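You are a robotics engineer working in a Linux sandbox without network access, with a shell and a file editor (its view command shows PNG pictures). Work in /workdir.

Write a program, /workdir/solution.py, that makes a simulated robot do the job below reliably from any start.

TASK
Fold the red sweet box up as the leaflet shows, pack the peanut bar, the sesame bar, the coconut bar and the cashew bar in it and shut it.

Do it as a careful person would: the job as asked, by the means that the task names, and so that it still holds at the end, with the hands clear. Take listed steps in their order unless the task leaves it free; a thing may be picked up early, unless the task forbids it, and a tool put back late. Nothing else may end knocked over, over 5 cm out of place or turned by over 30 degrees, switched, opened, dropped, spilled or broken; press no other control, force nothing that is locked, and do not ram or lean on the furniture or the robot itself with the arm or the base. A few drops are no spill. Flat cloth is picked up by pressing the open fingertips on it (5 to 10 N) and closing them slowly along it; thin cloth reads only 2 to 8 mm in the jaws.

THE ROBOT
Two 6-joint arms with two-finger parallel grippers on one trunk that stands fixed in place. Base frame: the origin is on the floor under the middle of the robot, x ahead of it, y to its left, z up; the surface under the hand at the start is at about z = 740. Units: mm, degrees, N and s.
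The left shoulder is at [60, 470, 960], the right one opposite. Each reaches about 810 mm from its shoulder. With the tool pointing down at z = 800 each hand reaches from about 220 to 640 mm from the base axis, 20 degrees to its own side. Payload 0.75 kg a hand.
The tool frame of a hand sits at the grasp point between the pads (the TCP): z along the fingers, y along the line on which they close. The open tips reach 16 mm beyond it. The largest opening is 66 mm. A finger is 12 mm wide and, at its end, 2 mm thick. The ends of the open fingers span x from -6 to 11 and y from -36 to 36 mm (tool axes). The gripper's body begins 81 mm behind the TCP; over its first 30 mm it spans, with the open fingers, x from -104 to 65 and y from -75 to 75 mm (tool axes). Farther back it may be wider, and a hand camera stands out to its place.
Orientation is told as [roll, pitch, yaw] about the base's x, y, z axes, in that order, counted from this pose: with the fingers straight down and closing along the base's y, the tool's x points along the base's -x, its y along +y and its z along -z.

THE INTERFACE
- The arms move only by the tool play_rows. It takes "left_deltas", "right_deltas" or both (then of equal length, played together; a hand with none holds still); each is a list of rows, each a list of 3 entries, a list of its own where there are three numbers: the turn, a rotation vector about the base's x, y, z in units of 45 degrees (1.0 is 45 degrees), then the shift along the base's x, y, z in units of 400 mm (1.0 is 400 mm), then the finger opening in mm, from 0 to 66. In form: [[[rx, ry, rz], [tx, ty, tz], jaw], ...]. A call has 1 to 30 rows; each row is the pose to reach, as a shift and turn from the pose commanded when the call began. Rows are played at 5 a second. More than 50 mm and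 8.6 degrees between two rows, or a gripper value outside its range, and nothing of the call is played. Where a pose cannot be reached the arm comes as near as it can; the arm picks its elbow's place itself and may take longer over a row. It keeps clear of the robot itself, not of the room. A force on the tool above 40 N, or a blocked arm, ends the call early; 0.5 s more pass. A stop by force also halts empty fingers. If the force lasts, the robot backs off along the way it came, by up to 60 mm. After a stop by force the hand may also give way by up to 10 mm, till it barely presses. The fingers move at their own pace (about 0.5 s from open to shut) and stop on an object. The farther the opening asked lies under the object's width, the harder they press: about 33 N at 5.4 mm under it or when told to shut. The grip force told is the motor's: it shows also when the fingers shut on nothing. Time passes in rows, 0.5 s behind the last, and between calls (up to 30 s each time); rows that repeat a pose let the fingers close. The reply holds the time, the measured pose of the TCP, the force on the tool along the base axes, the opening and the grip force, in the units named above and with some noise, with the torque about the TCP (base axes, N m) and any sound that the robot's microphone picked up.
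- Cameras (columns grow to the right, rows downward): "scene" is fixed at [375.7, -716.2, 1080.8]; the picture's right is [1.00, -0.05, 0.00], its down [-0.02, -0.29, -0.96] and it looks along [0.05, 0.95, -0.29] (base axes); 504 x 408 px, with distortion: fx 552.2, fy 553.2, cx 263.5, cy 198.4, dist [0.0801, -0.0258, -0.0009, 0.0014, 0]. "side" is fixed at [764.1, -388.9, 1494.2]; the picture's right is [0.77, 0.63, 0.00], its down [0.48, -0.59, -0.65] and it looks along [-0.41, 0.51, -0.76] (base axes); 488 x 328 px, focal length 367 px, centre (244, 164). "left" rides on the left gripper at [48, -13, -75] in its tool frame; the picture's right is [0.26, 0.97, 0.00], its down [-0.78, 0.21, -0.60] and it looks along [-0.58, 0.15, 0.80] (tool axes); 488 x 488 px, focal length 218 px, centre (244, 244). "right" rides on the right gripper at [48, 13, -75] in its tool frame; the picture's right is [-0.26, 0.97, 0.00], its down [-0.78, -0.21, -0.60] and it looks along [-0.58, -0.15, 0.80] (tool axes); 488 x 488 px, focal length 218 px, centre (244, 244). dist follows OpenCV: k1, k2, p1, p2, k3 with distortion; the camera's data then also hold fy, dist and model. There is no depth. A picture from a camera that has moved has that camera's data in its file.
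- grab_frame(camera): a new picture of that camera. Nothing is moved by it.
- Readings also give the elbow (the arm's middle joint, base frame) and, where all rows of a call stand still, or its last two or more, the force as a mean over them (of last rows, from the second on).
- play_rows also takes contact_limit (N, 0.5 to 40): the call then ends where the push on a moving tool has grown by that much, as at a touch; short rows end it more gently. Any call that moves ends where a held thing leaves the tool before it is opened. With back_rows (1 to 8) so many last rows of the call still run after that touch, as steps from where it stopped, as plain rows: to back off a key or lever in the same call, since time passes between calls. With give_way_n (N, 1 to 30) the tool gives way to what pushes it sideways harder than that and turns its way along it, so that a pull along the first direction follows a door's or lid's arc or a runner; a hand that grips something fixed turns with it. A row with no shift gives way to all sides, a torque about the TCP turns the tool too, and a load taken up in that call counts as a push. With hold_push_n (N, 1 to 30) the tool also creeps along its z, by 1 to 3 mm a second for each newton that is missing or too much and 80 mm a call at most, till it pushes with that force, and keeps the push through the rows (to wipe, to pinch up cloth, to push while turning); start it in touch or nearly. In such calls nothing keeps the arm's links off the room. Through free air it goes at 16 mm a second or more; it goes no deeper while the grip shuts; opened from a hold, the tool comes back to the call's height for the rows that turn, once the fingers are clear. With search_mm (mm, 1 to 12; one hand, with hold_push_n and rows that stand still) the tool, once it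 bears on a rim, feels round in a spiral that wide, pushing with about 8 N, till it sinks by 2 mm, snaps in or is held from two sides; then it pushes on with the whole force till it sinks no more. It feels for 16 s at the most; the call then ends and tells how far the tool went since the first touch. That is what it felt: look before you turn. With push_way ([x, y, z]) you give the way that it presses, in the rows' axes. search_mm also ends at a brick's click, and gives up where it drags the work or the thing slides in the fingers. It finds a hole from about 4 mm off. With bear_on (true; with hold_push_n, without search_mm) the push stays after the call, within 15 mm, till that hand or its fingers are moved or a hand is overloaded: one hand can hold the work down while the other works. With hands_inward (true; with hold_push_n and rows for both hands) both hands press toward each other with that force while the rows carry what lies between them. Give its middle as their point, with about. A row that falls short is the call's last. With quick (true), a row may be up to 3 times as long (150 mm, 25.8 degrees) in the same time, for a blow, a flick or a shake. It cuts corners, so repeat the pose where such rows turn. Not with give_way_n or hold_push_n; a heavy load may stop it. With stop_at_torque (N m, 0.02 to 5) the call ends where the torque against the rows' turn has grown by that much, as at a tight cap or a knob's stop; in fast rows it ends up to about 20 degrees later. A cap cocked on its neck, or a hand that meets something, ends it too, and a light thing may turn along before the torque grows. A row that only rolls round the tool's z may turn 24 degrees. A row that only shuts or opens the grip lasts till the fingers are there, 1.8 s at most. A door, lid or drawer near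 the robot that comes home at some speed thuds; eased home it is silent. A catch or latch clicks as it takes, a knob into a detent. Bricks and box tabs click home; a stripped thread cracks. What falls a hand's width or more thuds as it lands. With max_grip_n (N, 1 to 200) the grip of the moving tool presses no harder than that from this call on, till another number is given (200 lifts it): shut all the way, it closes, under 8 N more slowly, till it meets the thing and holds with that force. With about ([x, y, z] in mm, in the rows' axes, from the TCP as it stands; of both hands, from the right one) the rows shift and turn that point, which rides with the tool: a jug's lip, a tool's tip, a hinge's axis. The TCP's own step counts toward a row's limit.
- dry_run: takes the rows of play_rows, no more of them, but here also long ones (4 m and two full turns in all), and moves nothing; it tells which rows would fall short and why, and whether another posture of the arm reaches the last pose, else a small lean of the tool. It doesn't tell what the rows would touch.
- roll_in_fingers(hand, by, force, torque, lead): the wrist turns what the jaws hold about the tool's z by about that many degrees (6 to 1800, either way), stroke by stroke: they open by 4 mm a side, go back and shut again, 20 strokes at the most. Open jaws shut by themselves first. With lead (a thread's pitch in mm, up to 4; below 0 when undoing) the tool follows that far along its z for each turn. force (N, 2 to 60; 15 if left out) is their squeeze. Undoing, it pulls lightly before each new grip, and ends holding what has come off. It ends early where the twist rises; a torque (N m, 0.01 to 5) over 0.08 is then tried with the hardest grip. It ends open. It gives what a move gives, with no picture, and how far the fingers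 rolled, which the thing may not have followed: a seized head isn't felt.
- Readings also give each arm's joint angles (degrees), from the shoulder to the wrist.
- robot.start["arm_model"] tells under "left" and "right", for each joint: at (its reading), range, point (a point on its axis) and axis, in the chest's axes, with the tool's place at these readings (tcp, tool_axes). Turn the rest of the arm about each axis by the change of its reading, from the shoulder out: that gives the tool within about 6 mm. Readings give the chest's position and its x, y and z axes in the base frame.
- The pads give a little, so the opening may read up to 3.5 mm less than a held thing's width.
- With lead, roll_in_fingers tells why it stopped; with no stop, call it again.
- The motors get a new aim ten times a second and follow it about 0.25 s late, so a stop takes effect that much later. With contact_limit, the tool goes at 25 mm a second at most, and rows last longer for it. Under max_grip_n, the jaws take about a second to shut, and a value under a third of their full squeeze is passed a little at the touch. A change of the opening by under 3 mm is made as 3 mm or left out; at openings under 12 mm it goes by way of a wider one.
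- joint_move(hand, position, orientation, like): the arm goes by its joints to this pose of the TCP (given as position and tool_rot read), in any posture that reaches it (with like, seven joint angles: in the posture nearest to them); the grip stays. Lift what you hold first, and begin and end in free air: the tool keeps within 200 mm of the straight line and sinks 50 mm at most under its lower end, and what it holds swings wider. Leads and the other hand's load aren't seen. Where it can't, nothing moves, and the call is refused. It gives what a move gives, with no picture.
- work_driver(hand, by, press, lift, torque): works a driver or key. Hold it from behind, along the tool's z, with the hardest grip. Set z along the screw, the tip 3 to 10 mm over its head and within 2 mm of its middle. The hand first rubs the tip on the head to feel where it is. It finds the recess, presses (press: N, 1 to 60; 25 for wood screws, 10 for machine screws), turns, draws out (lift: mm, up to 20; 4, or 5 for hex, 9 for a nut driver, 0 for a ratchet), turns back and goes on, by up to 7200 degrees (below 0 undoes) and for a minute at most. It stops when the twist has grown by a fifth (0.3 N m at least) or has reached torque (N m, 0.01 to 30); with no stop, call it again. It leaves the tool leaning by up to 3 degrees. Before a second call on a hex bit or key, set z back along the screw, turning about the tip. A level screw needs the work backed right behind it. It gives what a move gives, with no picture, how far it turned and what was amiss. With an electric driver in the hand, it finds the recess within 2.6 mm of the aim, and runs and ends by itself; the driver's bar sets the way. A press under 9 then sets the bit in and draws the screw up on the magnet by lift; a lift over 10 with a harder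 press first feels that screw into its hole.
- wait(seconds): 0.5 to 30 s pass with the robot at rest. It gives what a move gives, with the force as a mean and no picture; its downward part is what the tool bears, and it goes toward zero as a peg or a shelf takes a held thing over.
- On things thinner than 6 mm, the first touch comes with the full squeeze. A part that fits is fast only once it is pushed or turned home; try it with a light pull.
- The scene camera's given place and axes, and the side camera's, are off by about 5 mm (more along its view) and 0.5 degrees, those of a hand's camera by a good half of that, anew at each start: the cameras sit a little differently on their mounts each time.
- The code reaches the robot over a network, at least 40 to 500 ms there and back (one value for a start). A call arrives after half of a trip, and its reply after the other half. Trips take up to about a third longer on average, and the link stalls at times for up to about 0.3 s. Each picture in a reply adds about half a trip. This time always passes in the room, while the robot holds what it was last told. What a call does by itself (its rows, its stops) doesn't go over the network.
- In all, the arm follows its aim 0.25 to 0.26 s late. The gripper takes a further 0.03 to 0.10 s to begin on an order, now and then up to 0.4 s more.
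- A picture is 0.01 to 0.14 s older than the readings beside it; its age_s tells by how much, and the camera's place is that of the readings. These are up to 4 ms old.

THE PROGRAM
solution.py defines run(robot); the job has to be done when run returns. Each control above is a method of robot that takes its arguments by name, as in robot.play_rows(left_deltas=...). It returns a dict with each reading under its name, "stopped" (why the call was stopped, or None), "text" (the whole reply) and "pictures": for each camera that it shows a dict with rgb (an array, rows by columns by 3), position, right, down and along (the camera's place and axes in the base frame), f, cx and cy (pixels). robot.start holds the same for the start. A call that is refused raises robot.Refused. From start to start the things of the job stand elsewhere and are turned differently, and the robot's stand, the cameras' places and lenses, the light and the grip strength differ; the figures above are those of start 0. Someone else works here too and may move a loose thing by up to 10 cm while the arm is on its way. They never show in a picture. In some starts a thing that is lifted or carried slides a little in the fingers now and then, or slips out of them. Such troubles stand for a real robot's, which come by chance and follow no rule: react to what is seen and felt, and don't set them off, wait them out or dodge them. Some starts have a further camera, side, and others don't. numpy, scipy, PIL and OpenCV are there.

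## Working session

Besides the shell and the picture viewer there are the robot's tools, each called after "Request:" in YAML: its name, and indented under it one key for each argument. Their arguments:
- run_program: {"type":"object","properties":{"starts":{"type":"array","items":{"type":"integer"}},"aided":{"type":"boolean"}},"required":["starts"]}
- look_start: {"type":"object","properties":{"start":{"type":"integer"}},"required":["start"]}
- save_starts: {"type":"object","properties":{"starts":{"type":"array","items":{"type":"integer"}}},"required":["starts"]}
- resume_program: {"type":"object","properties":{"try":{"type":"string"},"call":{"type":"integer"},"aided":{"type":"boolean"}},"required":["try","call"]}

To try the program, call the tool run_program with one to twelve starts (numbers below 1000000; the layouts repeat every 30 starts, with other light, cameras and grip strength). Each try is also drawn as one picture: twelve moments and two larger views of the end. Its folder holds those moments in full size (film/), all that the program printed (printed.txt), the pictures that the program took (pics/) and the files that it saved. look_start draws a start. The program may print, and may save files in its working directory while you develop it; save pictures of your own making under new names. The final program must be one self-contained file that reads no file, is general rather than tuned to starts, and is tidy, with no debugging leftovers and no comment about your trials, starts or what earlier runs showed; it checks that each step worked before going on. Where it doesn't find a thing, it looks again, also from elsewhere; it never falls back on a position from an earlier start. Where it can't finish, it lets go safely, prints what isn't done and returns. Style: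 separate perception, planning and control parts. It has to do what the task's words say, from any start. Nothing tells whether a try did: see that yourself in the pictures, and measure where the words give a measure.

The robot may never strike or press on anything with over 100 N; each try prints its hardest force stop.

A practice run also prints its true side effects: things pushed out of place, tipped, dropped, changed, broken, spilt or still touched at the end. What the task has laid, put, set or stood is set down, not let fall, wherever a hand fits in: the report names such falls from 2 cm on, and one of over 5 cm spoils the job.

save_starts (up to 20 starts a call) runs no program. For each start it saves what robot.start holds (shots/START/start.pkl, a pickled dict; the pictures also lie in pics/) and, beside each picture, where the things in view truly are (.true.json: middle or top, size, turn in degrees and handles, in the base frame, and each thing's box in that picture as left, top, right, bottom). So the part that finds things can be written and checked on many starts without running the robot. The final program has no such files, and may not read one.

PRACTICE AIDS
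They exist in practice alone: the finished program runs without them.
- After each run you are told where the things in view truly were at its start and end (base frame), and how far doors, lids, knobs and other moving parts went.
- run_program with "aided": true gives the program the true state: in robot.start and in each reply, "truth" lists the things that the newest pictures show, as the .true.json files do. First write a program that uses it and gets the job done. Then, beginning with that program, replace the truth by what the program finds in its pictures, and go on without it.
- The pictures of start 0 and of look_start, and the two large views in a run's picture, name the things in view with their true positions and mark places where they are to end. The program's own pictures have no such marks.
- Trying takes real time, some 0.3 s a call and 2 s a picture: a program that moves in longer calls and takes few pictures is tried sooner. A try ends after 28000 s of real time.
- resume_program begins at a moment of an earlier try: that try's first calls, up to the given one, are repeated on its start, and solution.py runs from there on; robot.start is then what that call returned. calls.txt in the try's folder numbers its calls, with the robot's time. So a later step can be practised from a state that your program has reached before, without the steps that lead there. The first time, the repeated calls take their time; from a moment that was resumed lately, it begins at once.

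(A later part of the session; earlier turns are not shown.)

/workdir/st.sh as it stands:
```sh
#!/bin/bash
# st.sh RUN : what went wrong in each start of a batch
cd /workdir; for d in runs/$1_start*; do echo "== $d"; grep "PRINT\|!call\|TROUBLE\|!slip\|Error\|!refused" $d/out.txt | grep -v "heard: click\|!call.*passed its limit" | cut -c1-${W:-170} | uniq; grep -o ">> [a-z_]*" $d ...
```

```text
truly, parts that move: red sweet box right side turns from 90 (shut) to 0 (open) degrees: 0 at the start, 0 to 146.8 on the way, 89.1 at the end; red sweet box right back ear turns from 90 (shut) to 0 (open) degrees: 0 at the start, -29.2 to 136.3 on the way, 89.3 at the end; red sweet box right front ear turns from 90 (shut) to 0 (open) degrees: -0 at the start, -29.3 to 136.2 on the way, 89.5 at the end; red sweet box left side turns from 90 (shut) to 0 (open) degrees: 0 at the start, 0 to 144.6 on the way, 89.1 at the end; red sweet box left front ear turns from 90 (shut) to 0 (open) degrees: -0 at the start, -24.1 to 136 on the way, 89.5 at the end; red sweet box left back ear turns from 90 (shut) to 0 (open) degrees: 0 at the start, -24 to 134.7 on the way, 89.3 at the end; red sweet box right lid wing turns from 90 (shut) to 0 (open) degrees: 0 at the start, -0.4 to 158.5 on the way, 91.3 at the end; red sweet box back wall turns from 90 (shut) to 0 (open) degrees: -0 at the start, -0.2 to 90.7 on the way, 87 at the end

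start 51: the program ran to its end; ended at 1327 s after 668 calls; force stops 0; side effects: none; picture: runs/063_start51/film.png
truly, at the start (base frame, mm): red sweet box middle [370.0, 122.0, 741.0], turned -96.0 degrees; peanut bar middle [362.0, 367.0, 748.0], turned 115.0 degrees; red sweet box inside top [371.0, 122.0, 743.0], turned -96.0 degrees; sesame bar middle [544.0, 317.0, 748.0], turned 98.0 degrees; coconut bar middle [533.0, -137.0, 748.0], turned -133.0 degrees; cashew bar middle [328.0, -146.0, 748.0], turned 170.0 degrees; red sweet box right side middle [358.0, 1.0, 741.0], turned to 0.0 degrees (shut 90.0, open 0.0); red sweet box right front ear middle [273.0, 9.0, 741.0], turned to -0.0 degrees (shut 90.0, open 0.0); red sweet box right back ear middle [440.0, -7.0, 741.0], turned to 0.0 degrees (shut 90.0, open 0.0); red sweet box right lid wing middle [522.0, -5.0, 741.0], turned to 0.0 degrees (shut 90.0, open 0.0); red sweet box left side middle [382.0, 244.0, 741.0], turned to 0.0 degrees (shut 90.0, open 0.0); red sweet box left front ear middle [297.0, 252.0, 741.0], turned to -0.0 degrees (shut 90.0, open 0.0); red sweet box front wall middle [287.0, 131.0, 741.0], turned to -0.0 degrees (shut 90.0, open 0.0); red sweet box back wall middle [452.0, 114.0, 741.0], turned to -0.0 degrees (shut 90.0, open 0.0); red sweet box wall top middle [263.0, 133.0, 741.0], turned to -0.0 degrees (shut 90.0, open 0.0); red sweet box left back ear middle [464.0, 236.0, 741.0], turned to 0.0 degrees (shut 90.0, open 0.0)
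truly, at the end (base frame, mm): red sweet box middle [330.0, 0.0, 741.0], turned -6.0 degrees; peanut bar middle [396.0, -4.0, 751.0], turned 85.0 degrees; red sweet box inside top [330.0, 2.0, 743.0], turned -6.0 degrees; sesame bar middle [263.0, 8.0, 751.0], turned 81.0 degrees; coconut bar middle [354.0, 2.0, 751.0], turned -94.0 degrees; cashew bar middle [310.0, 5.0, 751.0], turned 84.0 degrees; red sweet box wall top middle [324.0, -59.0, 783.0], turned to 88.6 degrees (shut 90.0, open 0.0); red sweet box front wall middle [323.0, -62.0, 762.0], turned to 89.2 degrees (shut 90.0, open 0.0); red sweet box back wall middle [337.0, 64.0, 762.0], turned to 87.0 degrees (shut 90.0, open 0.0); red sweet box inner wall middle [324.0, -55.0, 763.0], turned to 90.4 degrees (shut 90.0, open 0.0); red sweet box lid flap middle [325.0, -51.0, 764.0], turned to 85.5 degrees (shut 90.0, open 0.0); red sweet box right front ear middle [400.0, -67.0, 762.0], turned to 89.5 degrees (shut 90.0, open 0.0); red sweet box left back ear middle [259.0, 68.0, 762.0], turned to 89.3 degrees (shut 90.0, open 0.0); red sweet box left front ear middle [248.0, -51.0, 762.0], turned to 89.5 degrees (shut 90.0, open 0.0); red sweet box right back ear middle [414.0, 51.0, 762.0], turned to 89.3 degrees (shut 90.0, open 0.0); red sweet box lid middle [331.0, 7.0, 782.0], turned to 93.9 degrees (shut 90.0, open 0.0)
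truly, parts that move: red sweet box right side turns from 90 (shut) to 0 (open) degrees: 0 at the start, 0 to 146.3 on the way, 89.2 at the end; red sweet box right front ear turns from 90 (shut) to 0 (open) degrees: -0 at the start, -27.9 to 135.6 on the way, 89.5 at the end; red sweet box right back ear turns from 90 (shut) to 0 (open) degrees: 0 at the start, -27.9 to 135.8 on the way, 89.3 at the end; red sweet box right lid wing turns from 90 (shut) to 0 (open) degrees: 0 at the start, -0.2 to 160.1 on the way, 92 at the end; red sweet box left side turns from 90 (shut) to 0 (open) degrees: 0 at the start, 0 to 146.7 on the way, 89.6 at the end; red sweet box left front ear turns from 90 (shut) to 0 (open) degrees: -0 at the start, -28.8 to 136.3 on the way, 89.5 at the end; red sweet box front wall turns from 90 (shut) to 0 (open) degrees: -0 at the start, -0.1 to 90.7 on the way, 89.2 at the end; red sweet box back wall turns from 90 (shut) to 0 (open) degrees: -0 at the start, -0.2 to 90.7 on the way, 87 at the end

start 53: the program ran to its end; ended at 1652 s after 714 calls; force stops 1, the hardest at 40 N; side effects: none; picture: runs/063_start53/film.png
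truly, at the start (base frame, mm): red sweet box middle [305.0, 6.0, 741.0], turned -121.0 degrees; peanut bar middle [573.0, 299.0, 748.0], turned 36.0 degrees; red sweet box inside top [306.0, 5.0, 743.0], turned -121.0 degrees; sesame bar middle [274.0, 286.0, 748.0], turned 118.0 degrees; coconut bar middle [321.0, -261.0, 748.0], turned -129.0 degrees; cashew bar middle [513.0, -170.0, 751.0], turned -12.0 degrees; red sweet box right back ear middle [312.0, -141.0, 741.0], turned to 0.0 degrees (shut 90.0, open 0.0); red sweet box right lid wing middle [387.0, -175.0, 742.0], turned to 0.0 degrees (shut 90.0, open 0.0); red sweet box right side middle [241.0, -98.0, 741.0], turned to 0.0 degrees (shut 90.0, open 0.0); red sweet box back wall middle [376.0, -37.0, 741.0], turned to 0.0 degrees (shut 90.0, open 0.0); red sweet box lid middle [443.0, -78.0, 742.0], turned to 0.0 degrees (shut 90.0, open 0.0); red sweet box lid flap middle [506.0, -116.0, 741.0], turned to -0.0 degrees (shut 90.0, open 0.0); red sweet box right front ear middle [169.0, -54.0, 741.0], turned to 0.0 degrees (shut 90.0, open 0.0); red sweet box left front ear middle [296.0, 155.0, 741.0], turned to -0.0 degrees (shut 90.0, open 0.0); red sweet box front wall middle [234.0, 50.0, 741.0], turned to -0.0 degrees (shut 90.0, open 0.0); red sweet box left side middle [368.0, 111.0, 741.0], turned to -0.0 degrees (shut 90.0, open 0.0)
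truly, at the end (base frame, mm): red sweet box middle [336.0, 0.0, 741.0], turned -7.0 degrees; peanut bar middle [401.0, -3.0, 751.0], turned -95.0 degrees; red sweet box inside top [336.0, 1.0, 743.0], turned -7.0 degrees; sesame bar middle [268.0, 13.0, 751.0], turned 79.0 degrees; coconut bar middle [360.0, 0.0, 751.0], turned 87.0 degrees; cashew bar middle [314.0, -1.0, 751.0], turned 83.0 degrees; red sweet box wall top middle [329.0, -59.0, 783.0], turned to 89.3 degrees (shut 90.0, open 0.0); red sweet box back wall middle [344.0, 63.0, 762.0], turned to 87.1 degrees (shut 90.0, open 0.0); red sweet box front wall middle [329.0, -63.0, 762.0], turned to 89.2 degrees (shut 90.0, open 0.0); red sweet box inner wall middle [329.0, -56.0, 763.0], turned to 89.7 degrees (shut 90.0, open 0.0); red sweet box left back ear middle [265.0, 68.0, 762.0], turned to 89.3 degrees (shut 90.0, open 0.0); red sweet box lid flap middle [330.0, -51.0, 764.0], turned to 85.4 degrees (shut 90.0, open 0.0); red sweet box right front ear middle [404.0, -68.0, 762.0], turned to 89.5 degrees (shut 90.0, open 0.0); red sweet box left front ear middle [253.0, -50.0, 762.0], turned to 89.5 degrees (shut 90.0, open 0.0); red sweet box right back ear middle [421.0, 49.0, 762.0], turned to 89.3 degrees (shut 90.0, open 0.0); red sweet box lid middle [337.0, 7.0, 781.0], turned to 94.0 degrees (shut 90.0, open 0.0)
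truly, parts that move: red sweet box right back ear turns from 90 (shut) to 0 (open) degrees: 0 at the start, -28.8 to 135.4 on the way, 89.3 at the end; red sweet box right lid wing turns from 90 (shut) to 0 (open) degrees: 0 at the start, -0.6 to 162.8 on the way, 95.1 at the end; red sweet box right side turns from 90 (shut) to 0 (open) degrees: 0 at the start, 0 to 146.7 on the way, 89.2 at the end; red sweet box back wall turns from 90 (shut) to 0 (open) degrees: 0 at the start, -0.2 to 90.7 on the way, 87.1 at the end; red sweet box lid turns from 90 (shut) to 0 (open) degrees: 0 at the start, 0 to 94 on the way, 94 at the end; red sweet box lid flap turns from 90 (shut) to 0 (open) degrees: -0 at the start, -12.7 to 110.2 on the way, 85.4 at the end; red sweet box right front ear turns from 90 (shut) to 0 (open) degrees: 0 at the start, -28.9 to 135.9 on the way, 89.5 at the end; red sweet box left front ear turns from 90 (shut) to 0 (open) degrees: -0 at the start, -36 to 136.4 on the way, 89.5 at the end

start 55: the program ran to its end; ended at 1550 s after 680 calls; force stops 0; side effects: none; picture: runs/063_start55/film.png
truly, at the start (base frame, mm): red sweet box middle [351.0, 45.0, 741.0], turned -106.0 degrees; peanut bar middle [271.0, 309.0, 748.0], turned 120.0 degrees; red sweet box inside top [352.0, 44.0, 743.0], turned -106.0 degrees; sesame bar middle [324.0, 227.0, 748.0], turned -2.0 degrees; coconut bar middle [282.0, -261.0, 748.0], turned 153.0 degrees; cashew bar middle [391.0, -200.0, 748.0], turned -151.0 degrees; red sweet box left front ear middle [303.0, 185.0, 741.0], turned to -0.0 degrees (shut 90.0, open 0.0); red sweet box left side middle [385.0, 162.0, 741.0], turned to 0.0 degrees (shut 90.0, open 0.0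); red sweet box front wall middle [271.0, 68.0, 741.0], turned to -0.0 degrees (shut 90.0, open 0.0); red sweet box right side middle [317.0, -73.0, 741.0], turned to 0.0 degrees (shut 90.0, open 0.0); red sweet box right front ear middle [235.0, -49.0, 741.0], turned to -0.0 degrees (shut 90.0, open 0.0); red sweet box wall top middle [248.0, 74.0, 741.0], turned to -0.0 degrees (shut 90.0, open 0.0); red sweet box inner wall middle [225.0, 81.0, 741.0], turned to 0.0 degrees (shut 90.0, open 0.0); red sweet box right back ear middle [396.0, -95.0, 741.0], turned to 0.0 degrees (shut 90.0, open 0.0); red sweet box left back ear middle [464.0, 139.0, 741.0], turned to 0.0 degrees (shut 90.0, open 0.0); red sweet box back wall middle [431.0, 21.0, 741.0], turned to -0.0 degrees (shut 90.0, open 0.0)
truly, at the end (base frame, mm): red sweet box middle [334.0, 3.0, 741.0], turned -6.0 degrees; peanut bar middle [400.0, -2.0, 751.0], turned 85.0 degrees; red sweet box inside top [334.0, 5.0, 743.0], turned -6.0 degrees; sesame bar middle [267.0, 14.0, 751.0], turned -96.0 degrees; coconut bar middle [364.0, 3.0, 751.0], turned 84.0 degrees; cashew bar middle [314.0, 14.0, 751.0], turned -96.0 degrees; red sweet box wall top middle [327.0, -56.0, 783.0], turned to 88.9 degrees (shut 90.0, open 0.0); red sweet box front wall middle [327.0, -60.0, 762.0], turned to 89.2 degrees (shut 90.0, open 0.0); red sweet box back wall middle [341.0, 66.0, 762.0], turned to 87.1 degrees (shut 90.0, open 0.0); red sweet box inner wall middle [328.0, -52.0, 763.0], turned to 90.1 degrees (shut 90.0, open 0.0); red sweet box lid flap middle [328.0, -48.0, 763.0], turned to 84.8 degrees (shut 90.0, open 0.0); red sweet box left back ear middle [262.0, 71.0, 762.0], turned to 89.3 degrees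 (shut 90.0, open 0.0); red sweet box right front ear middle [403.0, -64.0, 762.0], turned to 89.5 degrees (shut 90.0, open 0.0); red sweet box left front ear middle [252.0, -48.0, 762.0], turned to 89.5 degrees (shut 90.0, open 0.0); red sweet box right back ear middle [418.0, 54.0, 762.0], turned to 89.3 degrees (shut 90.0, open 0.0); red sweet box lid middle [334.0, 10.0, 781.0], turned to 94.7 degrees (shut 90.0, open 0.0)
truly, parts that move: red sweet box left front ear turns from 90 (shut) to 0 (open) degrees: -0 at the start, -37.3 to 135.7 on the way, 89.5 at the end; red sweet box left side turns from 90 (shut) to 0 (open) degrees: 0 at the start, 0 to 148.6 on the way, 89.4 at the end; red sweet box front wall turns from 90 (shut) to 0 (open) degrees: -0 at the start, -0.1 to 90.7 on the way, 89.2 at the end; red sweet box right side turns from 90 (shut) to 0 (open) degrees: 0 at the start, 0 to 146.8 on the way, 89.3 at the end; red sweet box right front ear turns from 90 (shut) to 0 (open) degrees: -0 at the start, -29.1 to 136 on the way, 89.5 at the end; red sweet box wall top turns from 90 (shut) to 0 (open) degrees: -0 at the start, -0 to 93.9 on the way, 88.9 at the end; red sweet box inner wall turns from 90 (shut) to 0 (open) degrees: 0 at the start, 0 to 128.8 on the way, 90.1 at the end; red sweet box right back ear turns from 90 (shut) to 0 (open) degrees: 0 at the start, -29.1 to 135.5 on the way, 89.3 at the end

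start 56: the program ran to its end; ended at 1469 s after 693 calls; force stops 0; side effects: none; picture: runs/063_start56/film.png
truly, at the start (base frame, mm): red sweet box middle [320.0, 53.0, 741.0], turned -107.0 degrees; peanut bar middle [361.0, 262.0, 748.0], turned -164.0 degrees; red sweet box inside top [321.0, 53.0, 743.0], turned -107.0 degrees; sesame bar middle [473.0, 351.0, 748.0], turned -124.0 degrees; coconut bar middle [241.0, -235.0, 748.0], turned 88.0 degrees; cashew bar middle [370.0, -224.0, 748.0], turned -135.0 degrees; red sweet box right back ear middle [362.0, -88.0, 741.0], turned to 0.0 degrees (shut 90.0, open 0.0); red sweet box left side middle [356.0, 170.0, 741.0], turned to 0.0 degrees (shut 90.0, open 0.0); red sweet box right side middle [283.0, -63.0, 741.0], turned to 0.0 degrees (shut 90.0, open 0.0); red sweet box left front ear middle [275.0, 195.0, 741.0], turned to -0.0 degrees (shut 90.0, open 0.0); red sweet box right lid wing middle [442.0, -103.0, 741.0], turned to 0.0 degrees (shut 90.0, open 0.0); red sweet box front wall middle [240.0, 78.0, 741.0], turned to -0.0 degrees (shut 90.0, open 0.0); red sweet box left back ear middle [435.0, 145.0, 741.0], turned to 0.0 degrees (shut 90.0, open 0.0); red sweet box wall top middle [218.0, 85.0, 741.0], turned to -0.0 degrees (shut 90.0, open 0.0); red sweet box inner wall middle [195.0, 92.0, 741.0], turned to 0.0 degrees (shut 90.0, open 0.0); red sweet box right front ear middle [202.0, -38.0, 741.0], turned to -0.0 degrees (shut 90.0, open 0.0)
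truly, at the end (base frame, mm): red sweet box middle [342.0, -6.0, 741.0], turned -4.0 degrees; peanut bar middle [403.0, -12.0, 751.0], turned -94.0 degrees; red sweet box inside top [342.0, -4.0, 743.0], turned -4.0 degrees; sesame bar middle [274.0, 4.0, 751.0], turned -96.0 degrees; coconut bar middle [365.0, -5.0, 751.0], turned 87.0 degrees; cashew bar middle [319.0, 0.0, 751.0], turned -94.0 degrees; red sweet box wall top middle [337.0, -65.0, 783.0], turned to 88.7 degrees (shut 90.0, open 0.0); red sweet box front wall middle [337.0, -68.0, 762.0], turned to 89.3 degrees (shut 90.0, open 0.0); red sweet box back wall middle [346.0, 58.0, 762.0], turned to 87.0 degrees (shut 90.0, open 0.0); red sweet box inner wall middle [337.0, -61.0, 763.0], turned to 90.4 degrees (shut 90.0, open 0.0); red sweet box lid flap middle [338.0, -57.0, 763.0], turned to 84.8 degrees (shut 90.0, open 0.0); red sweet box left back ear middle [268.0, 60.0, 762.0], turned to 89.3 degrees (shut 90.0, open 0.0); red sweet box right front ear middle [413.0, -71.0, 762.0], turned to 89.5 degrees (shut 90.0, open 0.0); red sweet box left front ear middle [261.0, -59.0, 762.0], turned to 89.5 degrees (shut 90.0, open 0.0); red sweet box right back ear middle [424.0, 48.0, 762.0], turned to 89.3 degrees (shut 90.0, open 0.0); red sweet box lid middle [342.0, 1.0, 781.0], turned to 94.7 degrees (shut 90.0, open 0.0)
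truly, parts that move: red sweet box right back ear turns from 90 (shut) to 0 (open) degrees: 0 at the start, -24.7 to 136.1 on the way, 89.3 at the end; red sweet box left side turns from 90 (shut) to 0 (open) degrees: 0 at the start, 0 to 146.5 on the way, 90 at the end; red sweet box right side turns from 90 (shut) to 0 (open) degrees: 0 at the start, 0 to 144.8 on the way, 89.4 at the end; red sweet box left front ear turns from 90 (shut) to 0 (open) degrees: -0 at the start, -27.9 to 135.7 on the way, 89.5 at the end; red sweet box right lid wing turns from 90 (shut) to 0 (open) degrees: 0 at the start, 0 to 162.3 on the way, 91.5 at the end; red sweet box front wall turns from 90 (shut) to 0 (open) degrees: -0 at the start, -0.1 to 90.8 on the way, 89.3 at the end; red sweet box left back ear turns from 90 (shut) to 0 (open) degrees: 0 at the start, -27.9 to 135.3 on the way, 89.3 at the end; red sweet box wall top turns from 90 (shut) to 0 (open) degrees: -0 at the start, -0 to 93.9 on the way, 88.7 at the end

start 57: the program ran to its end; ended at 1534 s after 703 calls; force stops 0; side effects: none; picture: runs/063_start57/film.png
truly, at the start (base frame, mm): red sweet box middle [351.0, -10.0, 741.0], turned -83.0 degrees; peanut bar middle [474.0, 266.0, 748.0], turned 141.0 degrees; red sweet box inside top [352.0, -10.0, 743.0], turned -83.0 degrees; sesame bar middle [295.0, 314.0, 748.0], turned 171.0 degrees; coconut bar middle [263.0, -213.0, 748.0], turned -154.0 degrees; cashew bar middle [411.0, -240.0, 748.0], turned -114.0 degrees; red sweet box left side middle [336.0, 111.0, 741.0], turned to 0.0 degrees (shut 90.0, open 0.0); red sweet box left front ear middle [252.0, 101.0, 741.0], turned to -0.0 degrees (shut 90.0, open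 0.0); red sweet box right front ear middle [280.0, -141.0, 741.0], turned to -0.0 degrees (shut 90.0, open 0.0); red sweet box left back ear middle [418.0, 120.0, 741.0], turned to 0.0 degrees (shut 90.0, open 0.0); red sweet box wall top middle [244.0, -23.0, 741.0], turned to -0.0 degrees (shut 90.0, open 0.0); red sweet box front wall middle [268.0, -20.0, 741.0], turned to -0.0 degrees (shut 90.0, open 0.0); red sweet box inner wall middle [221.0, -25.0, 741.0], turned to 0.0 degrees (shut 90.0, open 0.0); red sweet box right side middle [365.0, -132.0, 741.0], turned to 0.0 degrees (shut 90.0, open 0.0); red sweet box left lid wing middle [500.0, 120.0, 741.0], turned to 0.0 degrees (shut 90.0, open 0.0); red sweet box back wall middle [433.0, -1.0, 741.0], turned to -0.0 degrees (shut 90.0, open 0.0)
truly, at the end (base frame, mm): red sweet box middle [336.0, -5.0, 741.0], turned -173.0 degrees; peanut bar middle [405.0, 9.0, 751.0], turned 105.0 degrees; red sweet box inside top [337.0, -7.0, 743.0], turned -173.0 degrees; sesame bar middle [271.0, -11.0, 751.0], turned 95.0 degrees; coconut bar middle [363.0, -7.0, 751.0], turned 96.0 degrees; cashew bar middle [317.0, -11.0, 751.0], turned -83.0 degrees; red sweet box wall top middle [329.0, 54.0, 783.0], turned to 89.3 degrees (shut 90.0, open 0.0); red sweet box back wall middle [345.0, -68.0, 762.0], turned to 87.1 degrees (shut 90.0, open 0.0); red sweet box front wall middle [328.0, 57.0, 762.0], turned to 89.3 degrees (shut 90.0, open 0.0); red sweet box inner wall middle [329.0, 50.0, 763.0], turned to 89.7 degrees (shut 90.0, open 0.0); red sweet box right back ear middle [267.0, -74.0, 761.0], turned to 89.4 degrees (shut 90.0, open 0.0); red sweet box lid flap middle [330.0, 46.0, 762.0], turned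 to 84.6 degrees (shut 90.0, open 0.0); red sweet box left front ear middle [404.0, 64.0, 762.0], turned to 89.5 degrees (shut 90.0, open 0.0); red sweet box right front ear middle [254.0, 44.0, 761.0], turned to 89.5 degrees (shut 90.0, open 0.0); red sweet box left back ear middle [422.0, -54.0, 762.0], turned to 89.3 degrees (shut 90.0, open 0.0); red sweet box lid middle [337.0, -12.0, 781.0], turned to 94.8 degrees (shut 90.0, open 0.0)
truly, parts that move: red sweet box left side turns from 90 (shut) to 0 (open) degrees: 0 at the start, 0 to 146.6 on the way, 89.4 at the end; red sweet box left front ear turns from 90 (shut) to 0 (open) degrees: -0 at the start, -28.4 to 136.1 on the way, 89.5 at the end; red sweet box right front ear turns from 90 (shut) to 0 (open) degrees: -0 at the start, -29.4 to 136.4 on the way, 89.5 at the end; red sweet box left back ear turns from 90 (shut) to 0 (open) degrees: 0 at the start, -28.4 to 136 on the way, 89.3 at the end; red sweet box wall top turns from 90 (shut) to 0 (open) degrees: -0 at the start, -0 to 94.2 on the way, 89.3 at the end; red sweet box front wall turns from 90 (shut) to 0 (open) degrees: -0 at the start, -0.1 to 90.8 on the way, 89.3 at the end; red sweet box inner wall turns from 90 (shut) to 0 (open) degrees: 0 at the start, 0 to 137.8 on the way, 89.7 at the end; red sweet box right side turns from 90 (shut) to 0 (open) degrees: 0 at the start, 0 to 146.9 on the way, 91.1 at the end

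start 59: the program ran to its end; ended at 1293 s after 647 calls; force stops 0; side effects: none; picture: runs/063_start59/film.png
truly, at the start (base frame, mm): red sweet box middle [348.0, 6.0, 741.0], turned -97.0 degrees; peanut bar middle [595.0, 330.0, 748.0], turned -68.0 degrees; red sweet box inside top [349.0, 6.0, 743.0], turned -97.0 degrees; sesame bar middle [360.0, 319.0, 748.0], turned -43.0 degrees; coconut bar middle [364.0, -196.0, 748.0], turned 11.0 degrees; cashew bar middle [492.0, -260.0, 748.0], turned 110.0 degrees; red sweet box left side middle [363.0, 127.0, 741.0], turned to 0.0 degrees (shut 90.0, open 0.0); red sweet box left back ear middle [445.0, 116.0, 741.0], turned to 0.0 degrees (shut 90.0, open 0.0); red sweet box left front ear middle [279.0, 138.0, 741.0], turned to -0.0 degrees (shut 90.0, open 0.0); red sweet box right side middle [332.0, -115.0, 741.0], turned to 0.0 degrees (shut 90.0, open 0.0); red sweet box right back ear middle [414.0, -126.0, 741.0], turned to 0.0 degrees (shut 90.0, open 0.0); red sweet box right front ear middle [248.0, -104.0, 741.0], turned to 0.0 degrees (shut 90.0, open 0.0); red sweet box left lid wing middle [525.0, 96.0, 741.0], turned to 0.0 degrees (shut 90.0, open 0.0); red sweet box back wall middle [430.0, -5.0, 741.0], turned to -0.0 degrees (shut 90.0, open 0.0); red sweet box front wall middle [265.0, 17.0, 741.0], turned to -0.0 degrees (shut 90.0, open 0.0); red sweet box wall top middle [241.0, 20.0, 741.0], turned to -0.0 degrees (shut 90.0, open 0.0)
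truly, at the end (base frame, mm): red sweet box middle [344.0, -4.0, 741.0], turned -4.0 degrees; peanut bar middle [408.0, -2.0, 751.0], turned -93.0 degrees; red sweet box inside top [344.0, -3.0, 743.0], turned -4.0 degrees; sesame bar middle [277.0, 6.0, 751.0], turned -96.0 degrees; coconut bar middle [372.0, -5.0, 751.0], turned -93.0 degrees; cashew bar middle [324.0, 0.0, 751.0], turned 87.0 degrees; red sweet box wall top middle [340.0, -64.0, 783.0], turned to 89.7 degrees (shut 90.0, open 0.0); red sweet box front wall middle [340.0, -67.0, 762.0], turned to 89.3 degrees (shut 90.0, open 0.0); red sweet box back wall middle [349.0, 59.0, 762.0], turned to 87.1 degrees (shut 90.0, open 0.0); red sweet box inner wall middle [340.0, -60.0, 762.0], turned to 89.3 degrees (shut 90.0, open 0.0); red sweet box lid flap middle [341.0, -56.0, 763.0], turned to 84.8 degrees (shut 90.0, open 0.0); red sweet box left back ear middle [270.0, 60.0, 762.0], turned to 89.3 degrees (shut 90.0, open 0.0); red sweet box right front ear middle [416.0, -69.0, 762.0], turned to 89.5 degrees (shut 90.0, open 0.0); red sweet box left front ear middle [264.0, -59.0, 762.0], turned to 89.5 degrees (shut 90.0, open 0.0); red sweet box right back ear middle [426.0, 50.0, 762.0], turned to 89.3 degrees (shut 90.0, open 0.0); red sweet box lid middle [345.0, 3.0, 781.0], turned to 94.6 degrees (shut 90.0, open 0.0)
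truly, parts that move: red sweet box left side turns from 90 (shut) to 0 (open) degrees: 0 at the start, 0 to 148.1 on the way, 89.5 at the end; red sweet box left back ear turns from 90 (shut) to 0 (open) degrees: 0 at the start, -34.9 to 135.6 on the way, 89.3 at the end; red sweet box left front ear turns from 90 (shut) to 0 (open) degrees: -0 at the start, -34.9 to 136 on the way, 89.5 at the end; red sweet box right side turns from 90 (shut) to 0 (open) degrees: 0 at the start, 0 to 145.3 on the way, 89.3 at the end; red sweet box right back ear turns from 90 (shut) to 0 (open) degrees: 0 at the start, -26 to 135.4 on the way, 89.3 at the end; red sweet box right front ear turns from 90 (shut) to 0 (open) degrees: 0 at the start, -26 to 135.7 on the way, 89.5 at the end; red sweet box left lid wing turns from 90 (shut) to 0 (open) degrees: 0 at the start, 0 to 164.2 on the way, 95.5 at the end; red sweet box back wall turns from 90 (shut) to 0 (open) degrees: -0 at the start, -0.1 to 90.7 on the way, 87.1 at the end

start 62: the program ran to its end; ended at 1451 s after 689 calls; force stops 0; side effects: none; picture: runs/063_start62/film.png
truly, at the start (base frame, mm): red sweet box middle [380.0, -21.0, 741.0], turned -91.0 degrees; peanut bar middle [338.0, 253.0, 748.0], turned -105.0 degrees; red sweet box inside top [381.0, -21.0, 743.0], turned -91.0 degrees; sesame bar middle [489.0, 209.0, 748.0], turned 85.0 degrees; coconut bar middle [281.0, -263.0, 748.0], turned 62.0 degrees; cashew bar middle [376.0, -287.0, 748.0], turned 52.0 degrees; red sweet box left front ear middle [298.0, 103.0, 741.0], turned to -0.0 degrees (shut 90.0, open 0.0); red sweet box left side middle [383.0, 101.0, 741.0], turned to 0.0 degrees (shut 90.0, open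 0.0); red sweet box left back ear middle [465.0, 98.0, 741.0], turned to 0.0 degrees (shut 90.0, open 0.0); red sweet box front wall middle [296.0, -19.0, 741.0], turned to -0.0 degrees (shut 90.0, open 0.0); red sweet box right front ear middle [292.0, -141.0, 741.0], turned to -0.0 degrees (shut 90.0, open 0.0); red sweet box right side middle [377.0, -144.0, 741.0], turned to 0.0 degrees (shut 90.0, open 0.0); red sweet box wall top middle [273.0, -19.0, 741.0], turned to -0.0 degrees (shut 90.0, open 0.0); red sweet box inner wall middle [249.0, -18.0, 741.0], turned to 0.0 degrees (shut 90.0, open 0.0); red sweet box back wall middle [463.0, -24.0, 741.0], turned to -0.0 degrees (shut 90.0, open 0.0); red sweet box right back ear middle [459.0, -145.0, 741.0], turned to 0.0 degrees (shut 90.0, open 0.0)
truly, at the end (base frame, mm): red sweet box middle [343.0, 4.0, 741.0], turned -175.0 degrees; peanut bar middle [408.0, 10.0, 751.0], turned -85.0 degrees; red sweet box inside top [343.0, 2.0, 743.0], turned -175.0 degrees; sesame bar middle [272.0, -3.0, 751.0], turned 90.0 degrees; coconut bar middle [373.0, 4.0, 751.0], turned 95.0 degrees; cashew bar middle [323.0, -4.0, 751.0], turned 95.0 degrees; red sweet box wall top middle [338.0, 63.0, 783.0], turned to 89.0 degrees (shut 90.0, open 0.0); red sweet box back wall middle [349.0, -60.0, 762.0], turned to 87.1 degrees (shut 90.0, open 0.0); red sweet box front wall middle [338.0, 66.0, 762.0], turned to 89.3 degrees (shut 90.0, open 0.0); red sweet box inner wall middle [338.0, 59.0, 763.0], turned to 90.1 degrees (shut 90.0, open 0.0); red sweet box right back ear middle [270.0, -62.0, 762.0], turned to 89.3 degrees (shut 90.0, open 0.0); red sweet box lid flap middle [339.0, 55.0, 761.0], turned to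 84.2 degrees (shut 90.0, open 0.0); red sweet box left front ear middle [414.0, 69.0, 762.0], turned to 89.5 degrees (shut 90.0, open 0.0); red sweet box right front ear middle [262.0, 56.0, 762.0], turned to 89.5 degrees (shut 90.0, open 0.0); red sweet box left back ear middle [426.0, -49.0, 762.0], turned to 89.3 degrees (shut 90.0, open 0.0); red sweet box lid middle [344.0, -3.0, 780.0], turned to 95.3 degrees (shut 90.0, open 0.0)
truly, parts that move: red sweet box left front ear turns from 90 (shut) to 0 (open) degrees: -0 at the start, -27.9 to 136.2 on the way, 89.5 at the end; red sweet box left side turns from 90 (shut) to 0 (open) degrees: 0 at the start, 0 to 146.3 on the way, 89.5 at the end; red sweet box left back ear turns from 90 (shut) to 0 (open) degrees: 0 at the start, -27.9 to 135.3 on the way, 89.3 at the end; red sweet box front wall turns from 90 (shut) to 0 (open) degrees: -0 at the start, -0.1 to 90.8 on the way, 89.3 at the end; red sweet box right front ear turns from 90 (shut) to 0 (open) degrees: -0 at the start, -32.6 to 136.2 on the way, 89.5 at the end; red sweet box right side turns from 90 (shut) to 0 (open) degrees: 0 at the start, 0 to 147.6 on the way, 89.7 at the end; red sweet box wall top turns from 90 (shut) to 0 (open) degrees: -0 at the start, -0 to 94 on the way, 89 at the end; red sweet box inner wall turns from 90 (shut) to 0 (open) degrees: 0 at the start, 0 to 133.6 on the way, 90.1 at the end

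start 70: the program ran to its end; ended at 1875 s after 862 calls; force stops 1, the hardest at 40 N; side effects: none; picture: runs/063_start70/film.png
truly, at the start (base frame, mm): red sweet box middle [439.0, -52.0, 742.0], turned 24.0 degrees; peanut bar middle [255.0, 286.0, 748.0], turned -76.0 degrees; red sweet box inside top [438.0, -51.0, 743.0], turned 24.0 degrees; sesame bar middle [358.0, 290.0, 748.0], turned -111.0 degrees; coconut bar middle [302.0, -238.0, 748.0], turned -32.0 degrees; cashew bar middle [592.0, -232.0, 748.0], turned -11.0 degrees; red sweet box lid middle [373.0, 95.0, 742.0], turned to 0.0 degrees (shut 90.0, open 0.0); red sweet box lid flap middle [343.0, 162.0, 742.0], turned to -0.0 degrees (shut 90.0, open 0.0); red sweet box left lid wing middle [270.0, 52.0, 742.0], turned to 0.0 degrees (shut 90.0, open 0.0); red sweet box left side middle [327.0, -102.0, 742.0], turned to -0.0 degrees (shut 90.0, open 0.0); red sweet box back wall middle [405.0, 24.0, 742.0], turned to -0.0 degrees (shut 90.0, open 0.0); red sweet box left front ear middle [362.0, -179.0, 742.0], turned to -0.0 degrees (shut 90.0, open 0.0); red sweet box left back ear middle [294.0, -26.0, 742.0], turned to 0.0 degrees (shut 90.0, open 0.0); red sweet box right lid wing middle [475.0, 143.0, 742.0], turned to 0.0 degrees (shut 90.0, open 0.0); red sweet box front wall middle [473.0, -128.0, 742.0], turned to -0.0 degrees (shut 90.0, open 0.0); red sweet box wall top middle [483.0, -150.0, 742.0], turned to 0.0 degrees (shut 90.0, open 0.0)
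truly, at the end (base frame, mm): red sweet box middle [343.0, 7.0, 741.0], turned -178.0 degrees; peanut bar middle [403.0, 7.0, 751.0], turned 93.0 degrees; red sweet box inside top [343.0, 6.0, 743.0], turned -178.0 degrees; sesame bar middle [273.0, 1.0, 751.0], turned 85.0 degrees; coconut bar middle [367.0, 9.0, 751.0], turned -85.0 degrees; cashew bar middle [321.0, 0.0, 751.0], turned 91.0 degrees; red sweet box wall top middle [341.0, 67.0, 783.0], turned to 86.1 degrees (shut 90.0, open 0.0); red sweet box front wall middle [341.0, 70.0, 762.0], turned to 89.3 degrees (shut 90.0, open 0.0); red sweet box back wall middle [345.0, -56.0, 762.0], turned to 87.0 degrees (shut 90.0, open 0.0); red sweet box inner wall middle [341.0, 63.0, 763.0], turned to 92.8 degrees (shut 90.0, open 0.0); red sweet box lid flap middle [341.0, 59.0, 764.0], turned to 85.4 degrees (shut 90.0, open 0.0); red sweet box right front ear middle [265.0, 64.0, 762.0], turned to 89.5 degrees (shut 90.0, open 0.0); red sweet box right back ear middle [266.0, -54.0, 762.0], turned to 89.3 degrees (shut 90.0, open 0.0); red sweet box left front ear middle [417.0, 69.0, 762.0], turned to 89.5 degrees (shut 90.0, open 0.0); red sweet box left back ear middle [423.0, -50.0, 762.0], turned to 89.3 degrees (shut 90.0, open 0.0); red sweet box lid middle [343.0, 0.0, 781.0], turned to 94.0 degrees (shut 90.0, open 0.0)
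truly, parts that move: red sweet box lid turns from 90 (shut) to 0 (open) degrees: 0 at the start, 0 to 94 on the way, 94 at the end; red sweet box lid flap turns from 90 (shut) to 0 (open) degrees: -0 at the start, -12.3 to 104.1 on the way, 85.4 at the end; red sweet box left lid wing turns from 90 (shut) to 0 (open) degrees: 0 at the start, -0.4 to 161.8 on the way, 93.2 at the end; red sweet box left side turns from 90 (shut) to 0 (open) degrees: -0 at the start, -0 to 153.7 on the way, 89.2 at the end; red sweet box back wall turns from 90 (shut) to 0 (open) degrees: -0 at the start, -0.3 to 90.7 on the way, 87 at the end; red sweet box left front ear turns from 90 (shut) to 0 (open) degrees: -0 at the start, -56.2 to 135.6 on the way, 89.5 at the end; red sweet box left back ear turns from 90 (shut) to 0 (open) degrees: 0 at the start, -56.2 to 135.1 on the way, 89.3 at the end; red sweet box right lid wing turns from 90 (shut) to 0 (open) degrees: 0 at the start, 0 to 161.1 on the way, 90.4 at the end

start 74: the program ran to its end; ended at 1400 s after 695 calls; force stops 0; side effects: none; picture: runs/063_start74/film.png
truly, at the start (base frame, mm): red sweet box middle [292.0, -32.0, 741.0], turned -82.0 degrees; peanut bar middle [351.0, 216.0, 748.0], turned 150.0 degrees; red sweet box inside top [293.0, -32.0, 743.0], turned -82.0 degrees; sesame bar middle [505.0, 207.0, 748.0], turned 44.0 degrees; coconut bar middle [395.0, -333.0, 748.0], turned -15.0 degrees; cashew bar middle [296.0, -227.0, 748.0], turned -158.0 degrees; red sweet box right side middle [308.0, -153.0, 741.0], turned to 0.0 degrees (shut 90.0, open 0.0); red sweet box right back ear middle [390.0, -142.0, 741.0], turned to 0.0 degrees (shut 90.0, open 0.0);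 red sweet box right front ear middle [224.0, -165.0, 741.0], turned to -0.0 degrees (shut 90.0, open 0.0); red sweet box right lid wing middle [469.0, -121.0, 741.0], turned to 0.0 degrees (shut 90.0, open 0.0); red sweet box left side middle [275.0, 89.0, 741.0], turned to 0.0 degrees (shut 90.0, open 0.0); red sweet box left back ear middle [357.0, 100.0, 741.0], turned to 0.0 degrees (shut 90.0, open 0.0); red sweet box left front ear middle [191.0, 77.0, 741.0], turned to 0.0 degrees (shut 90.0, open 0.0); red sweet box front wall middle [209.0, -44.0, 741.0], turned to -0.0 degrees (shut 90.0, open 0.0); red sweet box back wall middle [374.0, -21.0, 741.0], turned to -0.0 degrees (shut 90.0, open 0.0); red sweet box wall top middle [185.0, -47.0, 741.0], turned to -0.0 degrees (shut 90.0, open 0.0)
truly, at the end (base frame, mm): red sweet box middle [342.0, -1.0, 741.0], turned -173.0 degrees; peanut bar middle [407.0, 8.0, 751.0], turned -82.0 degrees; red sweet box inside top [342.0, -3.0, 743.0], turned -173.0 degrees; sesame bar middle [278.0, -12.0, 751.0], turned 93.0 degrees; coconut bar middle [367.0, 3.0, 751.0], turned -80.0 degrees; cashew bar middle [324.0, -8.0, 751.0], turned 97.0 degrees; red sweet box wall top middle [335.0, 58.0, 783.0], turned to 88.9 degrees (shut 90.0, open 0.0); red sweet box front wall middle [334.0, 61.0, 762.0], turned to 89.2 degrees (shut 90.0, open 0.0); red sweet box back wall middle [350.0, -64.0, 762.0], turned to 87.1 degrees (shut 90.0, open 0.0); red sweet box inner wall middle [335.0, 54.0, 763.0], turned to 90.2 degrees (shut 90.0, open 0.0); red sweet box right back ear middle [272.0, -70.0, 762.0], turned to 89.3 degrees (shut 90.0, open 0.0); red sweet box lid flap middle [336.0, 50.0, 762.0], turned to 84.6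 degrees (shut 90.0, open 0.0); red sweet box left front ear middle [410.0, 67.0, 762.0], turned to 89.5 degrees (shut 90.0, open 0.0); red sweet box right front ear middle [259.0, 48.0, 762.0], turned to 89.5 degrees (shut 90.0, open 0.0); red sweet box left back ear middle [427.0, -51.0, 762.0], turned to 89.3 degrees (shut 90.0, open 0.0); red sweet box lid middle [343.0, -8.0, 781.0], turned to 94.8 degrees (shut 90.0, open 0.0)
truly, parts that move: red sweet box right side turns from 90 (shut) to 0 (open) degrees: 0 at the start, 0 to 146.7 on the way, 89.4 at the end; red sweet box right back ear turns from 90 (shut) to 0 (open) degrees: 0 at the start, -28.5 to 136.5 on the way, 89.3 at the end; red sweet box right front ear turns from 90 (shut) to 0 (open) degrees: -0 at the start, -28.5 to 136.1 on the way, 89.5 at the end; red sweet box right lid wing turns from 90 (shut) to 0 (open) degrees: 0 at the start, 0 to 162.6 on the way, 95.4 at the end; red sweet box left side turns from 90 (shut) to 0 (open) degrees: 0 at the start, 0 to 148.7 on the way, 89.4 at the end; red sweet box left back ear turns from 90 (shut) to 0 (open) degrees: 0 at the start, -37.3 to 135.2 on the way, 89.3 at the end; red sweet box left front ear turns from 90 (shut) to 0 (open) degrees: 0 at the start, -37.3 to 135.8 on the way, 89.5 at the end; red sweet box front wall turns from 90 (shut) to 0 (open) degrees: -0 at the start, -0.1 to 90.7 on the way, 89.2 at the end
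```

```bash
cd /workdir; cp -r src dev/src_v8; ./st.sh 063; for d in runs/063_*; do grep -c "the box is folded\|The box is folded" $d/out.txt; done | tr '\n' ' '
```

```text
== runs/063_start46
PRINT Trouble in break_edge: stopped in row 10 (right hand): the force on the tool passed its limit at 40 N (the readings are from after the stop); the commanded pose is 
  !slip 401
  !slip 403
  !slip 516
  !slip 519
  !slip 520
  !slip 548
  !slip 549
PRINT Trouble in move_bar: the peanut bar is not where it was
PRINT Trouble in move_bar: the right hand finds no free way to [396.  -1. 797.]
PRINT The box is folded, packed and shut.
parkx2 dragx2 break_edgex3 raise_sidex2 fold_earsx2 W L move_barx6 shut_lid 
== runs/063_start48
  !slip 345
  !slip 349
  !slip 454
  !slip 457
  !slip 489
PRINT The box is folded, packed and shut.
parkx2 drag S W L move_barx4 shut_lidx2 
== runs/063_start50
  !slip 382
  !slip 393
  !slip 395
  !slip 507
  !slip 510
  !slip 543
  !slip 546
  !slip 646
PRINT Trouble in move_bar: the cashew bar slipped from the fingers
PRINT The box is folded, packed and shut.
parkx3 drag S W L move_barx5 shut_lid 
== runs/063_start51
  !slip 347
  !slip 351
  !slip 455
  !slip 458
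  !slip 489
PRINT The box is folded, packed and shut.
park dragx2 S W L move_barx4 shut_lid 
== runs/063_start53
PRINT Trouble in raise_side: stopped in row 29 (left hand): the force on the tool passed its limit at 40 N (the readings are from after the stop); the commanded pose is n
  !slip 387
  !slip 392
  !slip 505
  !slip 508
  !slip 509
  !slip 540
PRINT The box is folded, packed and shut.
parkx2 dragx2 break_edgex2 raise_sidex3 fold_earsx2 W L move_barx4 shut_lid 
== runs/063_start55
  !slip 349
  !slip 366
  !slip 500
  !slip 506
PRINT The box is folded, packed and shut.
parkx2 drag S W L move_barx4 shut_lid 
== runs/063_start56
  !slip 352
  !slip 358
  !slip 360
  !slip 365
  !slip 367
  !slip 368
  !slip 478
  !slip 484
  !slip 516
PRINT The box is folded, packed and shut.
parkx2 dragx2 S W L move_barx4 shut_lid 
== runs/063_start57
  !slip 371
  !slip 378
  !slip 381
  !slip 387
  !slip 389
  !slip 495
  !slip 501
  !slip 530
PRINT The box is folded, packed and shut.
parkx2 dragx2 S W L move_barx4 shut_lid 
== runs/063_start59
  !slip 443
  !slip 477
  !slip 478
  !slip 479
PRINT The box is folded, packed and shut.
parkx2 drag S W L move_barx4 shut_lid 
== runs/063_start62
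  !slip 369
  !slip 378
  !slip 486
  !slip 489
PRINT The box is folded, packed and shut.
parkx3 drag S W L move_barx4 shut_lid 
== runs/063_start70
  !slip 405
  !slip 459
  !slip 469
  !slip 474
  !slip 475
  !slip 476
  !slip 478
  !slip 550
  !slip 556
  !slip 559
PRINT Trouble in lock_front: stopped in row 3 (left hand): the force on the tool passed its limit at 40 N (the readings are from after the stop); the commanded pose is no
  !slip 657
PRINT The box is folded, packed and shut.
parkx2 dragx7 S carry tip_base crease_inner_wall raise_front lock_frontx2 raise_back L move_barx4 shut_lid 
== runs/063_start74
  !slip 485
  !slip 490
  !slip 522
PRINT The box is folded, packed and shut.
parkx2 dragx2 S W L move_barx4 shut_lid 
1 1 1 1 1 1 1 1 1 1 1 1 
```

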